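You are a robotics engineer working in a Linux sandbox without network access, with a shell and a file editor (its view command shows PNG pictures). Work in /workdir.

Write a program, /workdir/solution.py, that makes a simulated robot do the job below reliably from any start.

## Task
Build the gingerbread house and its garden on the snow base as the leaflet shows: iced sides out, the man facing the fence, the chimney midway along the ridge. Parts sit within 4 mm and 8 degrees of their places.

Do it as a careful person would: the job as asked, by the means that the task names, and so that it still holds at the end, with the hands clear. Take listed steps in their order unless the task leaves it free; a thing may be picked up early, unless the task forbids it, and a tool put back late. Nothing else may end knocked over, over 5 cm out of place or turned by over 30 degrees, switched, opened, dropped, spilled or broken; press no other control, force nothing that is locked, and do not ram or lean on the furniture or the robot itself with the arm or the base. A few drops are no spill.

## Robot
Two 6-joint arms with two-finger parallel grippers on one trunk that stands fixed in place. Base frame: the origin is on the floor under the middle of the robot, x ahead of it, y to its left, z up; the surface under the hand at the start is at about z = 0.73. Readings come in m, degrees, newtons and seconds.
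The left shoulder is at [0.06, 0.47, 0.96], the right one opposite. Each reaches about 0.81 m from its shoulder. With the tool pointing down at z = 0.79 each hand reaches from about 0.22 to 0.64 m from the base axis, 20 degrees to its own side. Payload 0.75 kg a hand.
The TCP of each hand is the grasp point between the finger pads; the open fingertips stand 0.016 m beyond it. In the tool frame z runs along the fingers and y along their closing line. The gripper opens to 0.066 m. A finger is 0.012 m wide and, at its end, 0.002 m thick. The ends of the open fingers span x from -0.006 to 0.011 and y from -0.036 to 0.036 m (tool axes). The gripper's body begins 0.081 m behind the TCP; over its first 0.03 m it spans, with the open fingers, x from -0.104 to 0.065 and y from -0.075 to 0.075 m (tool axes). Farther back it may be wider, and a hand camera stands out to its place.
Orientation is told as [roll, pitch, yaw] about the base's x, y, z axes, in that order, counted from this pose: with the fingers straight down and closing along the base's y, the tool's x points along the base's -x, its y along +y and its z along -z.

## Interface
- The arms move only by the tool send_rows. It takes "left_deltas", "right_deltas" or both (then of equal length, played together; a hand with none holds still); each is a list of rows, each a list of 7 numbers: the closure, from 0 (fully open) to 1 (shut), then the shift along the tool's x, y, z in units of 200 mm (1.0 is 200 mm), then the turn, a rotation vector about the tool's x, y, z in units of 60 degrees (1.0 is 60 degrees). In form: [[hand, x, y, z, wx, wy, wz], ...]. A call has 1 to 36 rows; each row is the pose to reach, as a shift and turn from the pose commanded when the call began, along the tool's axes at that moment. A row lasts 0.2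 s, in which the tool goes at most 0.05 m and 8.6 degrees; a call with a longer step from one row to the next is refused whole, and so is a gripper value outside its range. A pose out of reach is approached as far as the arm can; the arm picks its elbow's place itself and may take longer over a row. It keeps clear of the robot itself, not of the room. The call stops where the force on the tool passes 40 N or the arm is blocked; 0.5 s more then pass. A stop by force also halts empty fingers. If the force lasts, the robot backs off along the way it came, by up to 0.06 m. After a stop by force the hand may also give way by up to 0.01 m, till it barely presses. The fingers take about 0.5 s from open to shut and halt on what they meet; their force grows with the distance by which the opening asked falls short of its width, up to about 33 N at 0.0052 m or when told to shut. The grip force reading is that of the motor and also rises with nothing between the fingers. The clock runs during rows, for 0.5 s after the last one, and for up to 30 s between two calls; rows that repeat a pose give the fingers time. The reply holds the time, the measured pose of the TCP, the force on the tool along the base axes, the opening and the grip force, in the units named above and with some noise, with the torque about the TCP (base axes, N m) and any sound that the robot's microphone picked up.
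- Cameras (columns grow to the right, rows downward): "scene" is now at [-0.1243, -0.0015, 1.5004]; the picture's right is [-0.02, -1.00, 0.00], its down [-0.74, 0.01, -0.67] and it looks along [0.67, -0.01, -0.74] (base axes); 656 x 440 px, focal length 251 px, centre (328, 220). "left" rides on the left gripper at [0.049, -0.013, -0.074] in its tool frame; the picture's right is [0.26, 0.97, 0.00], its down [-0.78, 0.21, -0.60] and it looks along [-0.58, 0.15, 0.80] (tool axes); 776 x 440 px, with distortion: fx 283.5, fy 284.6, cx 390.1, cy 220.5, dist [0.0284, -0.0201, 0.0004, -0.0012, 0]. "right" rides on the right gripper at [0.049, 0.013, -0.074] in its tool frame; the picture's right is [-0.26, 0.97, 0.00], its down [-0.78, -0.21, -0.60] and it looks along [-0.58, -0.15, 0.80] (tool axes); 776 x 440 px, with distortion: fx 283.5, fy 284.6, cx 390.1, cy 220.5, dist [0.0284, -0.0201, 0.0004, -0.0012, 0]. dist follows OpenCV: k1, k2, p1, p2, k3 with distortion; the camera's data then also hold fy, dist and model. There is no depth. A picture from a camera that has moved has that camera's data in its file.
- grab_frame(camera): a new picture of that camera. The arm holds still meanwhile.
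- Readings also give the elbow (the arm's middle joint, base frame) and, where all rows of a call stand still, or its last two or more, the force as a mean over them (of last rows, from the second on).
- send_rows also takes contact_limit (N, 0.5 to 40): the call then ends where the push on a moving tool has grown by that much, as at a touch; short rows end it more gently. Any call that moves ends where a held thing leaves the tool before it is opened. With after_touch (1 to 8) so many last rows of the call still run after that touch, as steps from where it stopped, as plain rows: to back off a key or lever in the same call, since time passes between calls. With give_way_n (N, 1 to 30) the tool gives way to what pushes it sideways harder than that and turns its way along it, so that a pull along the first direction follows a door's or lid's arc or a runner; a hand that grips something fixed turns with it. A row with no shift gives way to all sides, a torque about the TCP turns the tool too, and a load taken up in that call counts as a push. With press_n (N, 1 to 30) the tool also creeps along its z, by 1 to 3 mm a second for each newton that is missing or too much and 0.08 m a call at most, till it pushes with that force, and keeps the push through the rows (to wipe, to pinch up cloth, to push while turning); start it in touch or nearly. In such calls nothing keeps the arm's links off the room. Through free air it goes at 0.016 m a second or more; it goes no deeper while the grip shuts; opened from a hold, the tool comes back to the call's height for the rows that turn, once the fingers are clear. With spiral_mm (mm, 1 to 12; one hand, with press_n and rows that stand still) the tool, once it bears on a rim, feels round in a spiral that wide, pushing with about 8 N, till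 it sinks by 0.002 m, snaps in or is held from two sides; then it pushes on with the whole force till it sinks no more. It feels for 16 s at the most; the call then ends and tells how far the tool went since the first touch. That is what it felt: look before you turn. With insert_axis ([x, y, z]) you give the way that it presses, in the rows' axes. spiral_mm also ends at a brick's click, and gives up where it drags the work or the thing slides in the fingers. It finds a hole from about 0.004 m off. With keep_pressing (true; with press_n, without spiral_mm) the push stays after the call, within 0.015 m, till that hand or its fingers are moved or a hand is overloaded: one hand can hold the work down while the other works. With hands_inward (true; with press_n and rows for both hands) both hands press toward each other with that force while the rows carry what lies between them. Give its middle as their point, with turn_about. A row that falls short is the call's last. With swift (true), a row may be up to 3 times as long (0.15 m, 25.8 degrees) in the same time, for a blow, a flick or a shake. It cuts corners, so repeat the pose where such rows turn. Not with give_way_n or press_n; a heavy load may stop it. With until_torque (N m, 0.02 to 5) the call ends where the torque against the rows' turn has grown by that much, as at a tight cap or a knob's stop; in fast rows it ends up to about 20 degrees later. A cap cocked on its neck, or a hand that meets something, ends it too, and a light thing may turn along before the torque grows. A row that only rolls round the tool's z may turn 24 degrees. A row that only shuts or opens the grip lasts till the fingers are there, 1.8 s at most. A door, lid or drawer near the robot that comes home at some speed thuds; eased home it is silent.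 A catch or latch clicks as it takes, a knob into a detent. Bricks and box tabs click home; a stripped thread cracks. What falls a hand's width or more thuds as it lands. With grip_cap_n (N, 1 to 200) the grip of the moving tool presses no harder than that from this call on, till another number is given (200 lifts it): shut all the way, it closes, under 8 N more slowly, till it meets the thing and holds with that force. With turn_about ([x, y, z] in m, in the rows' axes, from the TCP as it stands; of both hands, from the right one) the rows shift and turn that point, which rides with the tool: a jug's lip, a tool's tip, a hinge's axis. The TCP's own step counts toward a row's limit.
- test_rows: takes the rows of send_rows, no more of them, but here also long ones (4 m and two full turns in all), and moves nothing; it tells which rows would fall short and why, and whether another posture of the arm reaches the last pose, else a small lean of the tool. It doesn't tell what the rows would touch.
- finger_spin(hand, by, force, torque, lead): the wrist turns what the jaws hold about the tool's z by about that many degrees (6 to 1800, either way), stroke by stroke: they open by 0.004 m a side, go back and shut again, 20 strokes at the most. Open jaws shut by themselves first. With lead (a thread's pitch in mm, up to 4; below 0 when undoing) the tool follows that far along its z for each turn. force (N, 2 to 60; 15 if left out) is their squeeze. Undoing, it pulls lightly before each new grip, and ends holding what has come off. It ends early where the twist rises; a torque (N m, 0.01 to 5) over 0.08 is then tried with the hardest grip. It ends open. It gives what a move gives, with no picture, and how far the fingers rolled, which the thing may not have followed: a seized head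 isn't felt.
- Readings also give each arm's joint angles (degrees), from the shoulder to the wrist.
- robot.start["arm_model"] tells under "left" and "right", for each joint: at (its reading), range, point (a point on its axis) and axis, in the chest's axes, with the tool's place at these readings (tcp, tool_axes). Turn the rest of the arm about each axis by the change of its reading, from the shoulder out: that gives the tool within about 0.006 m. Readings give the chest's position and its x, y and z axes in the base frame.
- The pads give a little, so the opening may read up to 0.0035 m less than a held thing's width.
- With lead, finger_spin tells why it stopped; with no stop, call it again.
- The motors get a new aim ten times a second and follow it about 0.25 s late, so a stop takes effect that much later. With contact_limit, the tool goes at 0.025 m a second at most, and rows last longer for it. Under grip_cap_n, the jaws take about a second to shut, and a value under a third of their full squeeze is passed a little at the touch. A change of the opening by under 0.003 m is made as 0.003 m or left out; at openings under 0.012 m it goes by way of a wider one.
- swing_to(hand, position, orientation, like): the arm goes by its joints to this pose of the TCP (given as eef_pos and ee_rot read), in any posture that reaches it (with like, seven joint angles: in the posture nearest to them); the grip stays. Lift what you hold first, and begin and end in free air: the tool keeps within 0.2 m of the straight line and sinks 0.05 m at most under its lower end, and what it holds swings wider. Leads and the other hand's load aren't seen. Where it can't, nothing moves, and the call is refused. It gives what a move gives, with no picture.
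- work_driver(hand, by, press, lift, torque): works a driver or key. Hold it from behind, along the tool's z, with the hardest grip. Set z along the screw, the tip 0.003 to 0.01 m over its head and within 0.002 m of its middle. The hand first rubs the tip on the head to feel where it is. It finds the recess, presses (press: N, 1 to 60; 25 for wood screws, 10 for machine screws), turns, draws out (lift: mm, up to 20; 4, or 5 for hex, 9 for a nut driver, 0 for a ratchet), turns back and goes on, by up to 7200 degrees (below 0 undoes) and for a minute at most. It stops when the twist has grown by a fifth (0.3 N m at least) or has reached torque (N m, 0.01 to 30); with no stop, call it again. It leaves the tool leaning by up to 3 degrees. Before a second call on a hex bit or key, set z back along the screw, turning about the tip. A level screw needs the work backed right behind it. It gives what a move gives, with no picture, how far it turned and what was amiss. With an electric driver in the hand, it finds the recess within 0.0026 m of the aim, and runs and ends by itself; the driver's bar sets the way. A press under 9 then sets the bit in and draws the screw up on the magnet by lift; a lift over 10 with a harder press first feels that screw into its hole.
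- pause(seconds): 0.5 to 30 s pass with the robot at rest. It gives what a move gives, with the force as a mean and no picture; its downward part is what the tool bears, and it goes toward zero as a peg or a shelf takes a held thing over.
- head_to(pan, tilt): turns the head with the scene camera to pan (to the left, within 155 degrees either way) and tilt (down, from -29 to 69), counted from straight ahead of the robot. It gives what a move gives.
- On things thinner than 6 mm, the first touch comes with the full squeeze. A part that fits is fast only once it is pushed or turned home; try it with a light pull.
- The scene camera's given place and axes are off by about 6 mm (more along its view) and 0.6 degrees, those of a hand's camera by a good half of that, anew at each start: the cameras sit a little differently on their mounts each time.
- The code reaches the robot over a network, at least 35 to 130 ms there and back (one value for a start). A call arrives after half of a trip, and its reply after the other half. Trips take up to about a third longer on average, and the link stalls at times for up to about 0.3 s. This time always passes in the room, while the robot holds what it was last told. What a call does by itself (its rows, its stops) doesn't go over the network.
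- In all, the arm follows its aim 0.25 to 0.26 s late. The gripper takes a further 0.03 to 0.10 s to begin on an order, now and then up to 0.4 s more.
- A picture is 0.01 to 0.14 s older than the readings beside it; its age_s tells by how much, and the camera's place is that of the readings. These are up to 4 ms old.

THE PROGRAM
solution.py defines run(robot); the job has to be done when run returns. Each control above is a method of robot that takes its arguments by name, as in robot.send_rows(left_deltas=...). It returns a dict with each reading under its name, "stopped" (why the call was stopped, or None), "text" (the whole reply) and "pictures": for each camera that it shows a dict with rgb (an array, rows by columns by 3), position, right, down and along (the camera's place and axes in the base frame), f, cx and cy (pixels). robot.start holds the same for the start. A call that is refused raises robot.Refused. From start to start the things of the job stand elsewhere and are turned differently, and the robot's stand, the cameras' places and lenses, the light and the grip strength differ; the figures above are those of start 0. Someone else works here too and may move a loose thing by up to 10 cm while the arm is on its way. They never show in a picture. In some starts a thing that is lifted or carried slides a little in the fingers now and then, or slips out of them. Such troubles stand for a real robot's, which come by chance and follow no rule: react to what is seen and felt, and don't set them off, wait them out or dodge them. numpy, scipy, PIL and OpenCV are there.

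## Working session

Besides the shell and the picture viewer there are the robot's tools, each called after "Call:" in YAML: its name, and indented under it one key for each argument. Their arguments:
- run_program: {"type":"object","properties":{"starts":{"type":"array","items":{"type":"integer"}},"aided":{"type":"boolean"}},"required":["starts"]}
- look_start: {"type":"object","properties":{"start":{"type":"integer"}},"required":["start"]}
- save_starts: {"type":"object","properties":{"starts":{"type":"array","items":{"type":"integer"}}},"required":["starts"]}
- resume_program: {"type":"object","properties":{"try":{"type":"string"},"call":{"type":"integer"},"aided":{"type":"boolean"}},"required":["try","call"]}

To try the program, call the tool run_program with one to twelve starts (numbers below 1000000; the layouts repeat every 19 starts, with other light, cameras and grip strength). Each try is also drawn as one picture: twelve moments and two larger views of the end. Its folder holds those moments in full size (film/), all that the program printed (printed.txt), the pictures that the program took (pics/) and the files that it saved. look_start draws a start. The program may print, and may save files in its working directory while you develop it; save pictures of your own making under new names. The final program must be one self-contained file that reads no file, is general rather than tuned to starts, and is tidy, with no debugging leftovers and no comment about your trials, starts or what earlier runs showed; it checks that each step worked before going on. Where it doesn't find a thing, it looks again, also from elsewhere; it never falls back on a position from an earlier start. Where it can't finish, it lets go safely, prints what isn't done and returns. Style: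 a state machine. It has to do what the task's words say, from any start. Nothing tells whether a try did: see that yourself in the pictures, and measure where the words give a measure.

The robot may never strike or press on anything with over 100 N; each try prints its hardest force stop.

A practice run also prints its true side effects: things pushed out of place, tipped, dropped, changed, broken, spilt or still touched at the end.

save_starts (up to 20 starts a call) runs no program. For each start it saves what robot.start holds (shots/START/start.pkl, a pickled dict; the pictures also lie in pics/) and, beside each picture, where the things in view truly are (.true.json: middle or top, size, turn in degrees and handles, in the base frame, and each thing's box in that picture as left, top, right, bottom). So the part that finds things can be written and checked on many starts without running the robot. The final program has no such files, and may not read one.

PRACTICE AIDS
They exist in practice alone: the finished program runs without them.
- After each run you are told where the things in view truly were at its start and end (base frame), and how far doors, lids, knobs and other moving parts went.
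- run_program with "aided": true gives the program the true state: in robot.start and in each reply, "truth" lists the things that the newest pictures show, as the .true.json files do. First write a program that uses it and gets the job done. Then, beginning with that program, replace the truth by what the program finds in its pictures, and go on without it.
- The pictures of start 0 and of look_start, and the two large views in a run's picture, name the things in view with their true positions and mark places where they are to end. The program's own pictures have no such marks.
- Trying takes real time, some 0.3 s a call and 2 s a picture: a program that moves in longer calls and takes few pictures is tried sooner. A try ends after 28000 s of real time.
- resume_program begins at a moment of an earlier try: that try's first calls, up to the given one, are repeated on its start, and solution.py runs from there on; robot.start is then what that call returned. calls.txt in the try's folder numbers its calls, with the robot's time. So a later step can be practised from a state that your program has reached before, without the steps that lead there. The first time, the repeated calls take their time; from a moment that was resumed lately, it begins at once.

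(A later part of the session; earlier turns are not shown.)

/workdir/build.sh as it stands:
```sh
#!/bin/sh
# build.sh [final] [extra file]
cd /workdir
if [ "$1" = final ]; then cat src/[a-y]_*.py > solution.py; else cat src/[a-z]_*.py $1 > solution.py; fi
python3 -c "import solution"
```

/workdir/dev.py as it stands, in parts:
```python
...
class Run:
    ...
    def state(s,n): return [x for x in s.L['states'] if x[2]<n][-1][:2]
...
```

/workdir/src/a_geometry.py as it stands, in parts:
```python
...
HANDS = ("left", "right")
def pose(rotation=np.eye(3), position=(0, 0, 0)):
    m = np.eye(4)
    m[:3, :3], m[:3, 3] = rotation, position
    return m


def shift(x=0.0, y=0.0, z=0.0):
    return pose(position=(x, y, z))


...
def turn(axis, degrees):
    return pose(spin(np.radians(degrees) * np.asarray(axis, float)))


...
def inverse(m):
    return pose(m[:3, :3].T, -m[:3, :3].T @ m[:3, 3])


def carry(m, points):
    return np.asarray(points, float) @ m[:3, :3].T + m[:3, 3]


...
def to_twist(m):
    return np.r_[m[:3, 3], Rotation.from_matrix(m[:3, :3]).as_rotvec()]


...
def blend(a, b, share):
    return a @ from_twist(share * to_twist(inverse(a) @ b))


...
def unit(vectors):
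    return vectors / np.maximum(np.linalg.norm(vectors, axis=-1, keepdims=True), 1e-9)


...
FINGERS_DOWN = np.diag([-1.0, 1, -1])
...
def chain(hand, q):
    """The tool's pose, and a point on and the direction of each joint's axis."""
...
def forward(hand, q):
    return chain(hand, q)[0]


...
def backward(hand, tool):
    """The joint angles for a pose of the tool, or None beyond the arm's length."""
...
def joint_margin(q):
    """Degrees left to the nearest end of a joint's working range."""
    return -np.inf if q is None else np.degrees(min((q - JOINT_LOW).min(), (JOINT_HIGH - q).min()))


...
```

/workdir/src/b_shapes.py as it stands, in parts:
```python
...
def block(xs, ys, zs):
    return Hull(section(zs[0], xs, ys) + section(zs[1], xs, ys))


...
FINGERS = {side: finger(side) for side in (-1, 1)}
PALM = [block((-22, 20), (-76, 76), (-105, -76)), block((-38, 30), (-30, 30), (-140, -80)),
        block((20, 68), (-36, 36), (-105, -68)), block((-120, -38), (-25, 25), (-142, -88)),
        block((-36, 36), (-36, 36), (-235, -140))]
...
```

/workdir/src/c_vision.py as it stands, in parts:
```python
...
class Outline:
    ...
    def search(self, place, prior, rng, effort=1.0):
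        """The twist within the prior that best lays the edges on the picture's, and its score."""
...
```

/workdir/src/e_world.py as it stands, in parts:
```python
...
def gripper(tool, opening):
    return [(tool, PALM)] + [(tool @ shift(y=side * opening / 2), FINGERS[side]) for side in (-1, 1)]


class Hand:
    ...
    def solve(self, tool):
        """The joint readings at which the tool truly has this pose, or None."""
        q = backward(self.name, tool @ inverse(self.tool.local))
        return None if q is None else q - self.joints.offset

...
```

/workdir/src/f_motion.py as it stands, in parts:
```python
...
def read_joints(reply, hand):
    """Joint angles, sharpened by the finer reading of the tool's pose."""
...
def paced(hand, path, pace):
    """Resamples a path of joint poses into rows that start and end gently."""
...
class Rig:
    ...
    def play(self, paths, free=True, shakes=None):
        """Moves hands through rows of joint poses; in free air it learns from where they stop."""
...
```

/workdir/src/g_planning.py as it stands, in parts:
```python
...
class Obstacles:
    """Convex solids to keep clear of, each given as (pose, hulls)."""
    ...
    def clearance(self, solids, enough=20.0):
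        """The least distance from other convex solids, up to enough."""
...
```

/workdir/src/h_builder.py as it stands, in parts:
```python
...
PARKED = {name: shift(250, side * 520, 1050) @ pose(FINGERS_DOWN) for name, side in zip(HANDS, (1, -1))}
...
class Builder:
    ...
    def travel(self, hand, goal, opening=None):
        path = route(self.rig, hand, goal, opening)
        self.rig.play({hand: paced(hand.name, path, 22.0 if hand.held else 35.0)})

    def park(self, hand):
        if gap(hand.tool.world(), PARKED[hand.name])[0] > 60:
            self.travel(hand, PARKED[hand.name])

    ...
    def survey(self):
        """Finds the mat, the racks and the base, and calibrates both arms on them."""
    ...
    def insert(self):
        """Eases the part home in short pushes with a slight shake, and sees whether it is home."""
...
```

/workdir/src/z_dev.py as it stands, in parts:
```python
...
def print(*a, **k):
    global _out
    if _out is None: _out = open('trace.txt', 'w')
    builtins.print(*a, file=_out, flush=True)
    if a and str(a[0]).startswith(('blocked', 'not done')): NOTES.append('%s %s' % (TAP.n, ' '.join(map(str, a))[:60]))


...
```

```bash
cd /workdir && python3 -c "
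from dev import *
R=Run('013_start2')
for n in (178,181,182,265,400): print(n,R.calls[n-1][2]['text'][:900]);print()
"; grep -h -o -E "(fell short|short of|out of reach|clear of|own body|other arm)[^;]{0,60}" runs/013_start*/calls.txt | sort | uniq -c | head
```

```text
178 t: 273.0
left_eef_pos: [0.4855, 0.1618, 0.9197]
left_ee_rot: [40.4, -30.8, -1.9]
left_contact_force: [-4.6, 5.2, -1.0]
left_ft_torque: [-0.1, 0.0, -0.07]
left_opening: 0.0057
left_gripper_force: 22.3
left_joint angles: [51.7, 47.7, 0.0, 55.4, -46.0, 95.1, 64.7]
left_elbow: [0.222, 0.2649, 1.1178]
left hand out of reach, approached as far as the arm can: row 6 (row 6: the arm would meet the other arm; short by 0.006 m and 2.0 degrees)
right_eef_pos: [0.2897, 0.1033, 0.9283]
right_ee_rot: [2.2, -40.3, 15.2]
right_contact_force: [-0.2, 1.7, -0.9]
right_ft_torque: [0.0, -0.04, 0.01]
right_opening: 0.0654
right_gripper_force: 0.1
right_joint angles: [78.6, 43.1, 0.0, 58.1, -39.3, 62.4, 76.2]
right_elbow: [0.1088, -0.2269, 1.1391]
left joints allow a turn about the tool's z of: [230.0, -110.0]
chest position: [0.0001, 0.0001, 0.96]
chest axes: [[1.0, 0.0, 0.0], [0.0, 1.0, 0.0], [0.0, 0.0, 1.0]

181 t: 276.3
left_eef_pos: [0.4853, 0.1614, 0.9192]
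left_ee_rot: [41.1, -30.8, -2.3]
left_contact_force: [-2.9, 3.4, -0.9]
left_ft_torque: [-0.04, 0.05, -0.01]
left_opening: 0.0057
left_gripper_force: 21.8
left_joint angles: [51.9, 48.1, 0.0, 54.9, -46.3, 95.7, 64.5]
left_elbow: [0.2218, 0.2631, 1.116]
left hand out of reach, approached as far as the arm can: row 9 (row 9: the arm would meet the other arm; short by 0.003 m and 1.0 degrees)
right_eef_pos: [0.2899, 0.1034, 0.9294]
right_ee_rot: [2.3, -40.4, 15.1]
right_contact_force: [-0.8, 1.2, -1.6]
right_ft_torque: [0.0, -0.05, 0.03]
right_opening: 0.0654
right_gripper_force: 0.0
right_joint angles: [78.6, 43.0, 0.0, 58.0, -39.3, 62.4, 76.2]
right_elbow: [0.1088, -0.2269, 1.1391]
left joints allow a turn about the tool's z of: [60.0, -90.0]
chest position: [0.0001, 0.0001, 0.96]
chest axes: [[1.0, 0.0, 0.0], [0.0, 1.0, 0.0], [0.0, 0.0, 1.0]

182 t: 278.7
left_eef_pos: [0.4848, 0.1627, 0.9187]
left_ee_rot: [40.9, -30.8, -1.7]
left_contact_force: [-4.8, 5.4, 0.2]
left_ft_torque: [-0.12, 0.01, -0.07]
left_opening: 0.0057
left_gripper_force: 21.8
left_joint angles: [51.7, 48.0, 0.0, 55.1, -46.1, 95.7, 64.9]
left_elbow: [0.2231, 0.2642, 1.116]
left hand out of reach, approached as far as the arm can: row 9 (row 9: the arm would meet the other arm; short by 0.005 m and 2.0 degrees)
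right_eef_pos: [0.2898, 0.1035, 0.9301]
right_ee_rot: [2.4, -40.4, 15.0]
right_contact_force: [-0.7, 1.3, -1.3]
right_ft_torque: [-0.02, 0.0, 0.04]
right_opening: 0.0654
right_gripper_force: 0.0
right_joint angles: [78.6, 42.9, 0.0, 58.0, -39.3, 62.4, 76.2]
right_elbow: [0.1088, -0.2269, 1.1391]
left joints allow a turn about the tool's z of: [240.0, -110.0]
chest position: [0.0001, 0.0001, 0.96]
chest axes: [[1.0, 0.0, 0.0], [0.0, 1.0, 0.0], [0.0, 0.0, 1.0

265 t: 432.8
left_eef_pos: [0.4637, 0.3358, 0.8431]
left_ee_rot: [1.1, 4.1, -94.3]
left_contact_force: [-8.4, 0.3, 11.6]
left_mean force: [-2.8, -1.34, 33.75]
left_ft_torque: [0.12, -0.1, 0.04]
left_opening: 0.0198
left_gripper_force: 0.1
left_joint angles: [20.4, 24.0, 0.0, 100.0, -5.1, 56.2, -71.2]
left_elbow: [0.2249, 0.4088, 1.2101]
right_eef_pos: [0.2541, 0.1, 0.8949]
right_ee_rot: [-47.3, 29.7, 126.8]
right_contact_force: [-0.3, -0.8, -0.3]
right_mean force: [-0.11, 1.69, 1.24]
right_ft_torque: [0.06, 0.05, 0.04]
right_opening: 0.0654
right_gripper_force: 0.0
right_joint angles: [86.1, 46.4, 0.0, 65.3, -59.1, 64.8, -28.5]
right_elbow: [0.077, -0.2121, 1.124]
left joints allow a turn about the tool's z of: [100.0, -240.0]
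chest position: [-0.0005, -0.0002, 0.9599]
chest axes: [[1.0, 0.0, 0.0004], [0.0, 1.0, 0.0001], [-0.0004, -0.0001, 1.0]]
head pan, tilt: [0.1, 46.9]
stops so far: 1, t

400 t: 671.5
left_eef_pos: [0.2937, 0.091, 0.9066]
left_ee_rot: [78.4, 44.5, -119.7]
left_contact_force: [-1.7, 10.1, 11.7]
left_ft_torque: [0.52, 3.04, -1.94]
left_opening: 0.0648
left_gripper_force: 0.0
left_joint angles: [80.8, 25.2, 0.0, 129.3, -114.8, 69.7, 21.6]
left_elbow: [0.0891, 0.2909, 1.206]
right_eef_pos: [0.3375, 0.0502, 0.8736]
right_ee_rot: [2.7, -9.5, 39.4]
right_contact_force: [0.1, -0.2, 5.0]
right_ft_torque: [0.26, 0.34, 0.05]
right_opening: 0.006
right_gripper_force: 17.4
right_joint angles: [62.3, 46.9, 0.0, 52.9, -1.3, 70.4, 23.0]
right_elbow: [0.1808, -0.2401, 1.1209]
right hand out of reach, approached as far as the arm can: row 3 (row 3: the arm would meet the other arm; short by 0.004 m and 0.0 degrees)
right joints allow a turn about the tool's z of: [150.0, -190.0]
chest position: [-0.0, 0.0001, 0.96]
chest axes: [[1.0, 0.0, 0.0], [0.0, 1.0, 0.0], [0.0, 0.0, 1.0]
```

```bash
cd /workdir && python3 -c "
from dev import *
import re,collections
for s in (2,4,7,8,13,18):
    R=Run('013_start%d'%s); out=[]
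    for i,c in enumerate(R.calls):
        for l in c[2].get('text','').split('\n'):
            if 'out of reach' in l: out.append((i+1,R.state(i+1),l[0],re.sub(r'.*?\(row \d+: ','',l)[:70]))
    print(s,len(out)); seen=set()
    for o in out:
        k=(o[1][1],o[2],o[3][:25])
        if k not in seen: print('  ',o); seen.add(k)
print(R.calls[10][2].keys())
"
```

```text
2 42
   (175, ('bring', 'left roof panel'), 'l', 'the arm would meet the other arm; short by 0.014 m and 6.0 degrees)')
   (236, ('post', 'left roof panel'), 'r', 'the arm would meet the other arm; short by 0.023 m and 2.0 degrees)')
   (248, ('post', 'right roof panel'), 'l', 'the arm would meet the other arm; short by 0.004 m and 6.0 degrees)')
   (249, ('post', 'right roof panel'), 'r', 'the arm would meet the other arm; short by 0.026 m and 3.0 degrees)')
   (373, ('post', 'left pointed tree half'), 'l', "the arm would meet the robot's body; short by 0.006 m and 5.0 degrees)")
   (400, ('align', 'left pointed tree half'), 'r', 'the arm would meet the other arm; short by 0.004 m and 0.0 degrees)')
4 0
7 2
   (121, ('post', 'front gable'), 'r', "the arm would meet the robot's body; short by 0.005 m and 1.0 degrees)")
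   (304, ('post', 'left pointed tree half'), 'l', "the arm would meet the robot's body; short by 0.007 m and 6.0 degrees)")
8 20
   (140, ('post', 'front gable'), 'r', "the arm would meet the robot's body; short by 0.006 m and 1.0 degrees)")
   (217, ('align', 'left roof panel'), 'l', 'the arm would meet the other arm; short by 0.004 m and 0.0 degrees)')
   (231, ('post', 'right roof panel'), 'l', 'the arm would meet the other arm; short by 0.004 m and 0.0 degrees)')
   (232, ('back_off', 'right roof panel'), 'l', 'the arm is stretched; short by 0.016 m and 6.0 degrees)')
   (334, ('post', 'left pointed tree half'), 'l', "the arm would meet the robot's body; short by 0.002 m and 4.0 degrees)")
   (393, ('post', 'left lollipop'), 'l', "the arm would meet the robot's body; short by 0.018 m and 5.0 degrees)")
   (423, ('post', 'right lollipop'), 'l', "the arm would meet the robot's body; short by 0.007 m and 3.0 degrees)")
   (525, ('post', 'man'), 'l', "the arm would meet the robot's body; short by 0.01 m and 8.0 degrees)")
   (583, ('post', 'left fence'), 'l', "the arm would meet the robot's body; short by 0.018 m and 7.0 degrees)")
   (611, ('post', 'right fence'), 'l', "the arm would meet the robot's body; short by 0.029 m and 5.0 degrees)")
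   (640, ('finish', None), 'l', "the arm would meet the robot's body; short by 0.004 m and 0.0 degrees)")
13 70
   (132, ('post', 'front gable'), 'r', "the arm would meet the robot's body; short by 0.005 m and 1.0 degrees)")
   (174, ('bring', 'left roof panel'), 'l', 'the arm would meet the other arm; short by 0.005 m and 2.0 degrees)')
   (264, ('post', 'right roof panel'), 'l', 'the arm would meet the other arm; short by 0.002 m and 4.0 degrees)')
   (366, ('post', 'left pointed tree half'), 'l', "the arm would meet the robot's body; short by 0.009 m and 7.0 degrees)")
   (395, ('align', 'left pointed tree half'), 'r', 'the arm would meet the other arm; short by 0.005 m and 1.0 degrees)')
   (540, ('post', 'left fence'), 'l', "the arm would meet the robot's body; short by 0.008 m and 6.0 degrees)")
18 0
dict_keys(['stopped', 'text', 't', 'left_eef_pos', 'left_ee_rot', 'left_contact_force', 'left_ft_torque', 'left_opening', 'left_gripper_force', 'left_joint angles', 'left_elbow', 'right_eef_pos', 'right_ee_rot', 'right_contact_force', 'right_ft_torque', 'right_opening', 'right_gripper_force', 'right_joint angles', 'right_elbow', "right joints allow a turn about the tool's z of", 'chest position', 'chest axes', 'head pan, tilt', 'truth', 'pictures'])
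```

```bash
cd /workdir && python3 -c "
import cv2,numpy as np
a=cv2.imread('runs/013_start2/film/07_301s.png'); b=cv2.imread('runs/013_start2/film/11_672s.png'); print(a.shape)
cv2.imwrite('tmp/m.png',np.hstack([a,b]))"
```

```text
(400, 640, 3)
```

View /workdir/tmp/m.png

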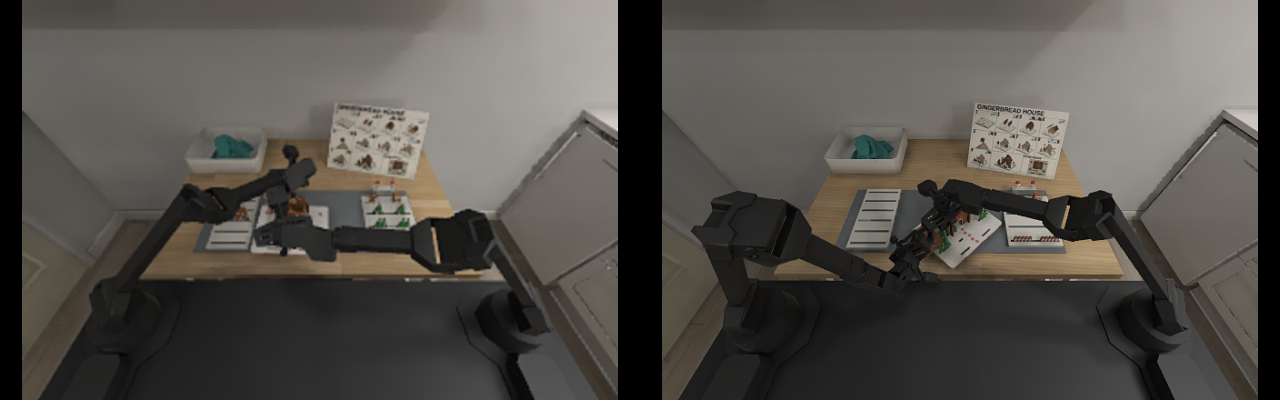

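```bash
cd /workdir && cat > exp/probe1.py <<'EOF'

def dev_setup(b):
    def probe():
        rig, world = b.rig, b.world
        rig.play({hand: paced(name, [hand.joints.read, hand.solve(PARKED[name])], 40.0) for name, hand in world.hands.items()})
        units = np.repeat([200, np.radians(60)], 3)
        def rows(name, tools):
            origin = inverse(forward(name, rig.aim[name]))
            return [[0.0, *(to_twist(origin @ t) / units).tolist()] for t in tools]
        D = pose(FINGERS_DOWN)
        for kw in (dict(left_deltas=rows('left', [shift(200, 150, z) @ D for z in np.linspace(1000, 760, 25)])),
                   dict(left_deltas=rows('left', [shift(400, 100, 900) @ D] * 30), right_deltas=rows('right', [shift(400, y, 900) @ D for y in np.linspace(-200, 90, 30)])),
                   dict(left_deltas=rows('left', [shift(400, 100, 900) @ D]))):
            t = time.time(); r = TAP.test_rows(**kw)
            builtins.print({k: v for k, v in r.items() if k != 'truth'}, time.time() - t)
    return probe
EOF
./build.sh exp/probe1.py
```

```text
(no output)
```

Call:
run_program:
  starts: [2]
  aided: true

```text
start 2: the program ran to its end; ended at 4 s after 5 calls; force stops 0; side effects: none; picture: runs/014_start2/film.png
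truly, at the start (base frame, m): snow base middle [0.449, -0.002, 0.746], turned -117.0 degrees; gingerbread side wall middle [0.357, 0.335, 0.776], turned -90.0 degrees; gingerbread side wall middle [0.409, 0.335, 0.776], turned -90.0 degrees; gingerbread front gable middle [0.617, 0.335, 0.797], turned -90.0 degrees; gingerbread back gable middle [0.565, 0.335, 0.797], turned -90.0 degrees; gingerbread roof panel middle [0.461, 0.335, 0.784], turned -90.0 degrees; gingerbread roof panel middle [0.513, 0.335, 0.784], turned -90.0 degrees; gingerbread chimney middle [0.567, -0.325, 0.773], turned -90.0 degrees; forked tree half middle [0.432, -0.235, 0.771], turned -90.0 degrees; pointed tree half middle [0.497, -0.235, 0.774], turned -90.0 degrees; forked tree half middle [0.432, -0.325, 0.771], turned -90.0 degrees; pointed tree half middle [0.497, -0.325, 0.774], turned -90.0 degrees; gingerbread fence middle [0.367, -0.231, 0.76], turned -90.0 degrees; gingerbread fence middle [0.367, -0.329, 0.76], turned -90.0 degrees; gingerbread man middle [0.562, -0.223, 0.771], turned -90.0 degrees; red lollipop middle [0.629, -0.315, 0.772], turned -90.0 degrees
truly, at the end (base frame, m): snow base middle [0.449, -0.002, 0.746], turned -117.0 degrees; gingerbread side wall middle [0.357, 0.335, 0.776], turned -90.0 degrees; gingerbread side wall middle [0.409, 0.335, 0.776], turned -90.0 degrees; gingerbread front gable middle [0.617, 0.335, 0.797], turned -90.0 degrees; gingerbread back gable middle [0.565, 0.335, 0.797], turned -90.0 degrees; gingerbread roof panel middle [0.461, 0.335, 0.784], turned -90.0 degrees; gingerbread roof panel middle [0.513, 0.335, 0.784], turned -90.0 degrees; gingerbread chimney middle [0.567, -0.325, 0.773], turned -90.0 degrees; forked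 tree half middle [0.432, -0.235, 0.771], turned -90.0 degrees; pointed tree half middle [0.497, -0.235, 0.774], turned -90.0 degrees; forked tree half middle [0.432, -0.325, 0.771], turned -90.0 degrees; pointed tree half middle [0.497, -0.325, 0.774], turned -90.0 degrees; gingerbread fence middle [0.367, -0.231, 0.76], turned -90.0 degrees; gingerbread fence middle [0.367, -0.329, 0.76], turned -90.0 degrees; gingerbread man middle [0.562, -0.223, 0.771], turned -90.0 degrees; red lollipop middle [0.629, -0.315, 0.772], turned -90.0 degrees
{'stopped': None, 'text': "left hand would fall short: row 22, 23, 24, 25 (row 22: the arm would meet the robot's body; short by 0.007 m and 0.0 degrees; no clear posture reaches the last pose from here; it does with the tool turned by [-11.0, 11.0, 0.0] degrees about the base axes)", 'left hand would fall short': "row 22, 23, 24, 25 (row 22: the arm would meet the robot's body; short by 0.007 m and 0.0 degrees; no clear posture reaches the last pose from here; it does with the tool turned by [-11.0, 11.0, 0.0] degrees about the base axes)", 'pictures': {}} 0.13971233367919922
{'stopped': None, 'text': 'right hand would fall short: row 23, 24, 25, 26, 27, 28, 29, 30 (row 23: joint 2 at its end (1 is at the shoulder); short by 0.007 m and 0.0 degrees; no clear posture reaches the last pose from here)', 'right hand would fall short': 'row 23, 24, 25, 26, 27, 28, 29, 30 (row 23: joint 2 at its end (1 is at the shoulder); short by 0.007 m and 0.0 degrees; no clear posture reaches the last pose from here)', 'pictures': {}} 0.21526312828063965
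{'stopped': None, 'text': 'every row is in reach', 'every row is in reach': '', 'pictures': {}} 0.10412383079528809
NOTES 
OFF ['left wall', 'right wall', 'back gable', 'front gable', 'left roof panel', 'right roof panel', 'chimney', 'left forked tree half', 'right forked tree half', 'left pointed tree half', 'right pointed tree half', 'left lollipop', 'right lollipop', 'man', 'left fence', 'right fence'] calls 5 t 3.7 real 4 cpu 0
```

```bash
cd /workdir && cat > exp/probe2.py <<'EOF'

def dev_setup(b):
    def probe():
        import re
        b.survey()
        rig, world = b.rig, b.world
        rng = np.random.default_rng(int(abs(rig.robot.start['left_eef_pos'][0]) * 1e4))
        units = np.repeat([200, np.radians(60)], 3)
        def rows(name, tools):
            origin = inverse(forward(name, rig.aim[name]))
            return [[0.0, *(to_twist(origin @ t) / units).tolist()] for t in tools]
        def random_tool(p, most):
            return shift(*p) @ turn(Z, rng.uniform(0, 360)) @ turn(Y, rng.uniform(0, most)) @ turn(Z, rng.uniform(0, 360)) @ pose(FINGERS_DOWN)
        data = []
        def test(name, a, c, kind):
            tools = [blend(a, c, s) for s in np.linspace(0, 1, 36)]
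            try: r = TAP.robot.test_rows(**{name + '_deltas': rows(name, tools)})
            except Exception as e: return
            data.append(dict(kind=kind, name=name, tools=tools, text=r['text'], read={n: h.joints.read.copy() for n, h in world.hands.items()},
                             aim={n: rig.aim[n].copy() for n in HANDS}, off={n: h.joints.offset.copy() for n, h in world.hands.items()}))
        n = 0
        while n < 120:
            name = HANDS[n % 2]; s = 1 - 2 * (n % 2)
            a = random_tool((rng.uniform(150, 400), s * rng.uniform(-80, 350), rng.uniform(900, 1000)), 85)
            c = shift(*unit(np.array([-rng.uniform(0, 1), 0, -rng.uniform(0, 1)])) * 190) @ a
            if min(joint_margin(backward(name, blend(a, c, k))) for k in (0, .3, .6, .8)) < 3: continue
            test(name, a, c, 'body'); n += 1
        for k in range(10):
            still, mover = world.hands[HANDS[k % 2]], world.hands[HANDS[1 - k % 2]]; s = 1 - 2 * (k % 2)
            b.park(mover)
            while True:
                t = random_tool((rng.uniform(330, 500), s * rng.uniform(0, 150), rng.uniform(920, 960)), 50)
                if joint_margin(still.solve(t)) > 5:
                    try: b.travel(still, t); break
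                    except Blocked: pass
            n = tries = 0
            while n < 25 and tries < 20000:
                tries += 1
                p = carry(t, (0, 0, -rng.uniform(0, 260))); way = unit(rng.normal(size=3) + (0, -s * 0.7, 0))
                a = random_tool((0, 0, 0), 85); a = shift(*p + way * 270) @ a @ shift(z=rng.uniform(0, 220)); c = shift(*-way * 220) @ a
                if min(joint_margin(backward(mover.name, blend(a, c, k))) for k in (0, .3, .6, .8)) < 3 or min(a[2, 3], c[2, 3]) < 830: continue
                test(mover.name, a, c, 'arm'); n += 1
        pickle.dump(data, open('probe.pkl', 'wb'))
    return probe
EOF
./build.sh exp/probe2.py
```

```text
(no output)
```

Call:
run_program:
  starts: [2,8]
  aided: true

```text
start 2: the program ran to its end; ended at 164 s after 407 calls; force stops 0; side effects: none; picture: runs/015_start2/film.png
truly, at the start (base frame, m): snow base middle [0.449, -0.002, 0.746], turned -117.0 degrees; gingerbread side wall middle [0.357, 0.335, 0.776], turned -90.0 degrees; gingerbread side wall middle [0.409, 0.335, 0.776], turned -90.0 degrees; gingerbread front gable middle [0.617, 0.335, 0.797], turned -90.0 degrees; gingerbread back gable middle [0.565, 0.335, 0.797], turned -90.0 degrees; gingerbread roof panel middle [0.461, 0.335, 0.784], turned -90.0 degrees; gingerbread roof panel middle [0.513, 0.335, 0.784], turned -90.0 degrees; gingerbread chimney middle [0.567, -0.325, 0.773], turned -90.0 degrees; forked tree half middle [0.432, -0.235, 0.771], turned -90.0 degrees; pointed tree half middle [0.497, -0.235, 0.774], turned -90.0 degrees; forked tree half middle [0.432, -0.325, 0.771], turned -90.0 degrees; pointed tree half middle [0.497, -0.325, 0.774], turned -90.0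 degrees; gingerbread fence middle [0.367, -0.231, 0.76], turned -90.0 degrees; gingerbread fence middle [0.367, -0.329, 0.76], turned -90.0 degrees; gingerbread man middle [0.562, -0.223, 0.771], turned -90.0 degrees; red lollipop middle [0.629, -0.315, 0.772], turned -90.0 degrees
truly, at the end (base frame, m): snow base middle [0.449, -0.002, 0.746], turned -117.0 degrees; gingerbread side wall middle [0.357, 0.335, 0.776], turned -90.0 degrees; gingerbread side wall middle [0.409, 0.335, 0.776], turned -90.0 degrees; gingerbread front gable middle [0.617, 0.335, 0.797], turned -90.0 degrees; gingerbread back gable middle [0.565, 0.335, 0.797], turned -90.0 degrees; gingerbread roof panel middle [0.461, 0.335, 0.784], turned -90.0 degrees; gingerbread roof panel middle [0.513, 0.335, 0.784], turned -90.0 degrees; gingerbread chimney middle [0.567, -0.325, 0.773], turned -90.0 degrees; forked tree half middle [0.432, -0.235, 0.771], turned -90.0 degrees; pointed tree half middle [0.497, -0.235, 0.774], turned -90.0 degrees; forked tree half middle [0.432, -0.325, 0.771], turned -90.0 degrees; pointed tree half middle [0.497, -0.325, 0.774], turned -90.0 degrees; gingerbread fence middle [0.367, -0.231, 0.76], turned -90.0 degrees; gingerbread fence middle [0.367, -0.329, 0.76], turned -90.0 degrees; gingerbread man middle [0.562, -0.223, 0.771], turned -90.0 degrees; red lollipop middle [0.629, -0.315, 0.772], turned -90.0 degrees
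NOTES 
OFF ['left wall', 'right wall', 'back gable', 'front gable', 'left roof panel', 'right roof panel', 'chimney', 'left forked tree half', 'right forked tree half', 'left pointed tree half', 'right pointed tree half', 'left lollipop', 'right lollipop', 'man', 'left fence', 'right fence'] calls 37 t 161.4 real 174 cpu 10

start 8: the program ran to its end; ended at 149 s after 407 calls; force stops 0; side effects: none; picture: runs/015_start8/film.png
truly, at the start (base frame, m): snow base middle [0.489, 0.014, 0.746], turned -22.0 degrees; gingerbread side wall middle [0.357, 0.335, 0.776], turned -90.0 degrees; gingerbread side wall middle [0.409, 0.335, 0.776], turned -90.0 degrees; gingerbread front gable middle [0.617, 0.335, 0.797], turned -90.0 degrees; gingerbread back gable middle [0.565, 0.335, 0.797], turned -90.0 degrees; gingerbread roof panel middle [0.461, 0.335, 0.784], turned -90.0 degrees; gingerbread roof panel middle [0.513, 0.335, 0.784], turned -90.0 degrees; gingerbread chimney middle [0.567, -0.325, 0.773], turned -90.0 degrees; forked tree half middle [0.432, -0.235, 0.771], turned -90.0 degrees; pointed tree half middle [0.497, -0.235, 0.774], turned -90.0 degrees; forked tree half middle [0.432, -0.325, 0.771], turned -90.0 degrees; pointed tree half middle [0.497, -0.325, 0.774], turned -90.0 degrees; gingerbread fence middle [0.367, -0.231, 0.76], turned -90.0 degrees; gingerbread fence middle [0.367, -0.329, 0.76], turned -90.0 degrees; gingerbread man middle [0.562, -0.223, 0.771], turned -90.0 degrees; red lollipop middle [0.629, -0.315, 0.772], turned -90.0 degrees
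truly, at the end (base frame, m): snow base middle [0.489, 0.014, 0.746], turned -22.0 degrees; gingerbread side wall middle [0.357, 0.335, 0.776], turned -90.0 degrees; gingerbread side wall middle [0.409, 0.335, 0.776], turned -90.0 degrees; gingerbread front gable middle [0.617, 0.335, 0.797], turned -90.0 degrees; gingerbread back gable middle [0.565, 0.335, 0.797], turned -90.0 degrees; gingerbread roof panel middle [0.461, 0.335, 0.784], turned -90.0 degrees; gingerbread roof panel middle [0.513, 0.335, 0.784], turned -90.0 degrees; gingerbread chimney middle [0.567, -0.325, 0.773], turned -90.0 degrees; forked tree half middle [0.432, -0.235, 0.771], turned -90.0 degrees; pointed tree half middle [0.497, -0.235, 0.774], turned -90.0 degrees; forked tree half middle [0.432, -0.325, 0.771], turned -90.0 degrees; pointed tree half middle [0.497, -0.325, 0.774], turned -90.0 degrees; gingerbread fence middle [0.367, -0.231, 0.76], turned -90.0 degrees; gingerbread fence middle [0.367, -0.329, 0.76], turned -90.0 degrees; gingerbread man middle [0.562, -0.223, 0.771], turned -90.0 degrees; red lollipop middle [0.629, -0.315, 0.772], turned -90.0 degrees
NOTES 
OFF ['left wall', 'right wall', 'back gable', 'front gable', 'left roof panel', 'right roof panel', 'chimney', 'left forked tree half', 'right forked tree half', 'left pointed tree half', 'right pointed tree half', 'left lollipop', 'right lollipop', 'man', 'left fence', 'right fence'] calls 37 t 146.6 real 167 cpu 11
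```

```bash
cd /workdir && cat > exp/probe_fit.py <<'EOF'
import sys; sys.path.insert(0,'/workdir')
from dev import *
import re,collections
from scipy.optimize import minimize
D=sum((pickle.load(open(f'/workdir/runs/015_start{s}/probe.pkl','rb')) for s in (2,8)),[])
B=[];cnt=collections.Counter()
for d in D:
    m=re.search(r'\(row (\d+): ([^;]*); short by ([\d.]+) m',d['text'])
    if not m: cnt[d['kind'],'ok']+=1; d['row']=None; continue
    d['row'],d['why'],d['short']=int(m.group(1)),m.group(2),float(m.group(3))*1000
    cnt[d['kind'],d['why'][:30],d['row']>2]+=1
if __name__=='__main__':
    print(cnt)
    for d in D:
        if d['row'] and d['row']>2 and 'body' in d['why']:
            T=d['tools'][d['row']-2]; P=np.vstack([carry(p,h.skin) for p,hs in gripper(T,66.) for h in hs])
            B.append((P,T,d))
    print(len(B))
    def dist(P,x,z): 
        dx,dz=P[:,0]-x,P[:,2]-z
        return np.where((dx>0)&(dz>0),np.hypot(dx,dz),np.maximum(dx,dz)).min()
    r=minimize(lambda p:sum(abs(dist(P,p[0],p[1])-p[2]) for P,_,_ in B),[250,800,10],method='Nelder-Mead'); print(r.x)
    e=np.array([dist(P,*r.x[:2]) for P,_,_ in B]); print(np.percentile(e,[0,5,25,50,75,95,100]))
    for (P,T,d),v in sorted(zip(B,e),key=lambda t:t[1])[::6]:
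        dx,dz=P[:,0]-r.x[0],P[:,2]-r.x[1]; k=np.where((dx>0)&(dz>0),np.hypot(dx,dz),np.maximum(dx,dz)).argmin()
        print(round(v,1),P[k].round(),carry(inverse(T),P[k]).round())
EOF
python3 exp/probe_fit.py
```

```text
Counter({('arm', 'the arm would meet the other a', True): 331, ('body', "the arm would meet the robot's", True): 113, ('body', 'ok'): 90, ('arm', 'ok'): 66, ('arm', 'joint 6 at its end (1 is at th', False): 38, ('body', 'joint 6 at its end (1 is at th', False): 35, ('arm', 'the arm is stretched', True): 31, ('arm', 'joint 2 at its end (1 is at th', True): 12, ('arm', 'joint 4 at its end (1 is at th', False): 10, ('arm', "the arm would meet the robot's", False): 6, ('arm', 'the arm would meet the other a', False): 2, ('body', "the arm can't take that pose f", False): 1, ('body', 'joint 4 at its end (1 is at th', False): 1, ('arm', "the arm would meet the robot's", True): 1, ('arm', 'joint 2, 3 at its end (1 is at', True): 1, ('arm', 'joint 5 at its end (1 is at th', False): 1, ('arm', "the arm can't take that pose f", False): 1})
114
[195.57 852.48 -17.26]
[-37.39 -33.94 -19.81 -17.27 -15.41 -12.97  42.24]
-37.4 [  35. -169.  815.] [-120.  -25.  -88.]
-33.8 [ 159. -142.  819.] [ 68.  36. -68.]
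-29.4 [157. 355. 823.] [-120.   -0.  -88.]
-24.8 [ 171. -288.  826.] [ 68.  36. -68.]
-20.3 [174.  84. 832.] [-27. -60. -46.]
-19.3 [ 176. -156.  833.] [ 4. 34. 16.]
-18.5 [177. 221. 834.] [ 17.  53. -25.]
-18.0 [177. -44. 834.] [-1. 34. 16.]
-17.7 [ 178. -250.  835.] [-22.  76. -76.]
-17.4 [178. 195. 826.] [ 15.  48. -15.]
-17.1 [179.  64. 835.] [ 9. 34. 16.]
-16.7 [ 173. -312.  836.] [ 20. -76. -76.]
-16.5 [ 161. -256.  836.] [-22.  76. -76.]
-15.9 [176.  58. 837.] [ 20. -54. -29.]
-15.5 [ 23.  57. 837.] [  9. -34.  16.]
-15.1 [180. 325. 834.] [ 11. -39.   6.]
-14.7 [144. 151. 838.] [-2. 34. 16.]
-14.4 [ 181. -238.  823.] [ -2. -33.  16.]
-12.7 [140. 210. 840.] [  9. -34.  16.]
```

```bash
cd /workdir && cat > exp/probe_fit2.py <<'EOF'
import sys; sys.path.insert(0,'/workdir/exp')
from probe_fit import *
def frames(hand,q):
    T,points,axes=chain(hand,q)
    fore=pose(np.c_[np.cross(axes[4],axes[3]),axes[4],axes[3]],points[3])
    wrist=pose(np.c_[np.cross(axes[4],axes[5]),axes[4],axes[5]],points[3])
    return T,fore,wrist
FORE=[block((-22,22),(-32,32),(-100,15)),block((-22,22),(-25,25),(-200,-100)),block((-25,25),(-52,52),(-320,-200))]
WR=[block((-40,22),(-25,25),(-15,65))]
def solids(hand,q,o):
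    T,f,w=frames(hand,q)
    return [('palm%d'%k,T,h) for k,h in enumerate(PALM[:4])]+[('fing',T@shift(y=s*o/2),h) for s in(-1,1) for h in FINGERS[s]]+[('fore%d'%k,f,h) for k,h in enumerate(FORE)]+[('wr',w,WR[0])]
for use in (0,1):
  res=[]
  for d in D:
    if d['row'] and d['row']>2 and 'other arm' in d['why']:
        n=d['name']; o='left' if n=='right' else 'right'
        q=backward(n,d['tools'][d['row']-2])
        if q is None: continue
        A=solids(n,q+use*d['off'][n],66.); Bs=solids(o,d['read'][o]+use*d['off'][o],66.)
        res.append(min((Obstacles([(p2,[h2])]).clearance([(p1,[h1])],99),n1,n2) for n1,p1,h1 in A for n2,p2,h2 in Bs))
  print(np.percentile([r[0] for r in res],[0,5,25,50,75,95,100]))
  by=collections.defaultdict(list)
  for v,a,b in res: by[tuple(sorted((a,b)))].append(round(v))
  if not use:
    for k,v in sorted(by.items()): print(k,len(v),np.percentile(v,[0,50,100]))
EOF
python3 exp/probe_fit2.py
```

```text
[-28.91 -24.14 -19.75 -13.63  -5.88   2.53  17.13]
('fing', 'fing') 4 [-10.   -7.5  -5. ]
('fing', 'fore0') 25 [-7.  2. 17.]
('fing', 'palm0') 15 [-14. -11.  -2.]
('fing', 'palm1') 41 [-28. -18.   1.]
('fing', 'palm2') 15 [-18. -15.  -2.]
('fing', 'palm3') 31 [-24. -18.  -4.]
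('fing', 'wr') 32 [-19.  -2.   9.]
('fore0', 'palm0') 5 [-6. -2. 13.]
('fore0', 'palm2') 2 [-17.  -16.5 -16. ]
('fore0', 'palm3') 9 [-21.  -7.   1.]
('fore0', 'wr') 3 [-21. -18.  -2.]
('fore1', 'palm0') 1 [0. 0. 0.]
('fore1', 'palm3') 3 [-13.  -4.   2.]
('palm0', 'palm0') 4 [-14.  -13.5  -8. ]
('palm0', 'palm1') 10 [-29. -21.  -6.]
('palm0', 'palm2') 4 [-17.   -9.5  -1. ]
('palm0', 'palm3') 10 [-22. -16. -11.]
('palm0', 'wr') 7 [-11.  -6.  -2.]
('palm1', 'palm2') 17 [-28. -23. -13.]
('palm1', 'palm3') 29 [-25. -21.   2.]
('palm1', 'wr') 1 [-7. -7. -7.]
('palm2', 'palm2') 1 [-9. -9. -9.]
('palm2', 'palm3') 11 [-23. -16. -11.]
('palm2', 'wr') 11 [-24. -15.  -9.]
('palm3', 'palm3') 8 [-23. -17.  -8.]
('palm3', 'wr') 30 [-25.  -13.5  -2. ]
('wr', 'wr') 2 [-12.  -7.  -2.]
[-29.76 -24.2  -19.04 -12.72  -3.3   11.42  25.87]
```

```bash
cd /workdir && cat > exp/probe_fit3.py <<'EOF'
import sys; sys.path.insert(0,'/workdir')
from dev import *
src=open('/workdir/exp/probe_fit2.py').read(); exec(src[src.index('def frames'):src.index('for use')])
for s,ns in ((2,(175,178,181,236,248,249,400)),(8,(217,231)),(13,(174,264,395,556)),(7,(332,))):
    R=Run('013_start%d'%s)
    for n in ns:
        r=R.calls[n-1][2]; A,Bs=(solids(h,read_joints(r,h),r[h+'_opening']*1000) for h in HANDS)
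        print(s,n,R.state(n),sorted((round(Obstacles([(p2,[h2])]).clearance([(p1,[h1])],199)),n1,n2) for n1,p1,h1 in A for n2,p2,h2 in Bs)[:3])
EOF
python3 exp/probe_fit3.py
```

```text
2 175 ('bring', 'left roof panel') [(-17, 'fore1', 'palm3'), (-6, 'fore0', 'palm3'), (33, 'fore2', 'palm1')]
2 178 ('align', 'left roof panel') [(-15, 'fore1', 'palm3'), (-6, 'fore0', 'palm3'), (34, 'fore2', 'palm1')]
2 181 ('align', 'left roof panel') [(-18, 'fore1', 'palm3'), (-4, 'fore0', 'palm3'), (31, 'fore2', 'palm1')]
2 236 ('post', 'left roof panel') [(-8, 'fore2', 'palm0'), (-6, 'fore1', 'palm3'), (-5, 'fore2', 'fing')]
2 248 ('post', 'right roof panel') [(-1, 'fore1', 'palm3'), (8, 'fore0', 'palm3'), (27, 'fore2', 'palm3')]
2 249 ('post', 'right roof panel') [(-1, 'fore1', 'palm3'), (8, 'fore0', 'palm3'), (27, 'fore2', 'palm3')]
2 400 ('align', 'left pointed tree half') [(-2, 'fing', 'palm0'), (2, 'fing', 'palm0'), (3, 'fing', 'fing')]
8 217 ('align', 'left roof panel') [(-3, 'fore1', 'palm3'), (6, 'fore2', 'palm3'), (10, 'fore2', 'palm1')]
8 231 ('post', 'right roof panel') [(-12, 'fore2', 'palm1'), (-6, 'fore2', 'palm3'), (-5, 'fore1', 'palm3')]
13 174 ('bring', 'left roof panel') [(-19, 'fore1', 'palm3'), (-1, 'fore0', 'palm3'), (29, 'fore2', 'palm1')]
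13 264 ('post', 'right roof panel') [(-17, 'fore1', 'palm3'), (-4, 'fore2', 'palm0'), (0, 'fore2', 'fing')]
13 395 ('align', 'left pointed tree half') [(-9, 'fing', 'palm0'), (-4, 'fing', 'palm0'), (5, 'fing', 'fing')]
13 556 ('align', 'left fence') [(-2, 'palm0', 'palm3'), (15, 'fing', 'palm3'), (16, 'wr', 'palm3')]
7 332 ('align', 'left pointed tree half') [(0, 'fing', 'palm0'), (2, 'fing', 'palm0'), (12, 'fing', 'fing')]
```

```bash
cd /workdir && grep -nE "^(CHOOSE|POST|SLIDE)|RESULT| NO q.* s[0-9]+/[0-9]{2,}" runs/013_start4/trace.txt | sed 's/ t=.*//' | cut -c1-150 | sed -n 18,70p
```

```text
245:CHOOSE [front gable] call 163
247:POST [left roof panel] call 163
304:    RESULT left roof panel True jams 1 [1.7 1.4] [-0.5  1.6 -0. ] true [-0.3  1.2 -0.6  0.  45. ]
305:CHOOSE [left roof panel] call 189
307:POST [right roof panel] call 189
310:      #192r front gable NO q0.36 s4/10 z0.8 [-0.1  0.   0.2 -0.1 -0.   0. ]
366:    RESULT right roof panel False jams 1 [6.7 8.8] [ 4.6 -3.6  3.2] true [ 4.6 -0.9  2.4  0.  38. ]
367:CHOOSE [right roof panel] call 218
369:POST [right roof panel] call 218
428:    RESULT right roof panel True jams 1 [2.9 2.1] [-0.1 -2.6 -1.3] true [ 0.6 -1.1 -0.6 -1.  45. ]
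429:CHOOSE [right roof panel] call 247
431:SLIDE_BASE [chimney] call 247
439:CHOOSE [chimney] call 267
441:POST [chimney] call 267
501:    RESULT chimney True jams 1 [2.4 0.6] [1.6 1.8 0.2] true [-1.5 -0.3  1.5  0.   0. ]
502:CHOOSE [chimney] call 296
503:CHOOSE [left forked tree half] call 296
504:CHOOSE [left forked tree half] call 296
505:CHOOSE [left forked tree half] call 296
507:POST [right forked tree half] call 296
549:    RESULT right forked tree half True jams 1 [0.4 0.3] [ 0.3 -0.2  0. ] true [0.6 0.3 0.  0.  0. ]
550:CHOOSE [right forked tree half] call 326
552:POST [right pointed tree half] call 326
603:    RESULT right pointed tree half True jams 1 [1.6 1.7] [1.3 1.  0.2] true [0.6 0.3 0.  0.  0. ]
604:CHOOSE [right pointed tree half] call 357
606:POST [left lollipop] call 357
647:    RESULT left lollipop False jams 1 [5.  6.5] [-1.1 -4.8  0.2] true [-2.2 -4.6  0.5 -0.   8. ]
648:CHOOSE [left lollipop] call 389
650:POST [left lollipop] call 389
687:      #416l lollipop NO q0.52 s5/10 z1.6 [-2.3  0.4 -1.2 -0.6 -2.7  0. ]
690:    RESULT left lollipop False jams 1 [3.7 6.6] [-3.5  1.  -0.2] true [-3.5 -0.3  0.5 -0.   7. ]
691:CHOOSE [left lollipop] call 417
693:POST [left lollipop] call 417
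752:    RESULT left lollipop False jams 2 [3.9 5.6] [-1.4 -3.6  0.4] true [-1.5 -3.9  0.5 -0.   7. ]
753:CHOOSE [left lollipop] call 453
755:POST [right lollipop] call 453
798:    RESULT right lollipop False jams 1 [ 5.8 12.1] [-4.5 -3.6  0.5] true [-1.7 -3.7  0.5 -0.   8. ]
799:CHOOSE [right lollipop] call 483
801:POST [right lollipop] call 483
844:    RESULT right lollipop False jams 1 [4.3 5.8] [1.7 3.9 0.6] true [0.7 4.  0.5 0.  7. ]
845:CHOOSE [right lollipop] call 512
847:POST [right lollipop] call 512
887:    RESULT right lollipop False jams 1 [3.7 8.2] [-3.4  1.3  0.3] true [-3.6  1.4  0.5 -0.   7. ]
888:CHOOSE [right lollipop] call 538
890:POST [man] call 538
929:    RESULT man True jams 1 [2.6 2.8] [-0.6  1.   2.4] true [-0.5  0.2  0.5  0.   0. ]
930:CHOOSE [man] call 564
932:POST [left fence] call 564
974:    RESULT left fence True jams 1 [0.8 1.5] [ 0.2  0.4 -0.7] true [-0.4  0.   0.   0.   0. ]
975:CHOOSE [left fence] call 593
977:POST [right fence] call 593
1019:    RESULT right fence True jams 1 [0.9 1.7] [ 0.8  0.4 -0.1] true [0.2 1.1 0.  0.  0. ]
1020:CHOOSE [right fence] call 621
```

```bash
cd /workdir && cat > exp/jumps.py <<'EOF'
import sys; sys.path.insert(0,'/workdir')
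from dev import *
for name in sys.argv[1:]:
    R=Run(name); last={}; out=[]
    for i,c in enumerate(R.calls):
        tr=c[2].get('truth')
        if not tr: continue
        for t in tr:
            k=t.get('id',t['name']); 
            if sum(u['name']==t['name'] for u in tr)>1 or any(w in t['name'] for w in('wall','roof','tree','fence')): continue
            p=np.array(t['centre'])*1000
            if k in last and np.linalg.norm(p-last[k][0])>8: out.append('%s %d-%d %s %s'%(k[-9:],last[k][1],i+1,(p-last[k][0]).round(),R.state(i+1)))
            last[k]=(p,i+1)
    print(name,[o for o in out if ('base' in o[:10] and 'slide' not in o) or (o.split()[0] not in o.split('(')[-1] and o.split()[-1][:4] not in o[:10] and 'base' not in o[:10] and 'slide' not in o and 'lollipop' in o[:10])][:6])
print(tr[0])
EOF
python3 exp/jumps.py 012_start{2,4,5,7,8,18} 013_start{2,4,7,8,13,18} 007_start14 008_start{1,2,3} 009_start4 010_start4 011_start2 2>&1 | cut -c1-600
```

```text
012_start2 ["snow base 397-398 [-36. -17.   0.] ('finish', 'left lollipop')"]
012_start4 []
012_start5 []
012_start7 []
012_start8 []
012_start18 []
013_start2 []
013_start4 [" lollipop 308-309 [12.  5.  0.] ('bring', 'right forked tree half')"]
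013_start7 [" lollipop 332-333 [ 20.  59. -13.] ('back_off', 'left pointed tree half')"]
013_start8 []
013_start13 []
013_start18 []
Traceback (most recent call last):
  File "/workdir/exp/jumps.py", line 4, in <module>
    R=Run(name); last={}; out=[]
  File "/workdir/dev.py", line 33, in __init__
    s.name=name; s.L=pickle.load(open(f'/workdir/runs/{name}/log.pkl','rb')); s.calls=s.L['calls']; s.obs=s.L['obs']
                                                                                      ~~~^^^^^^^^^
TypeError: list indices must be integers or slices, not str
```

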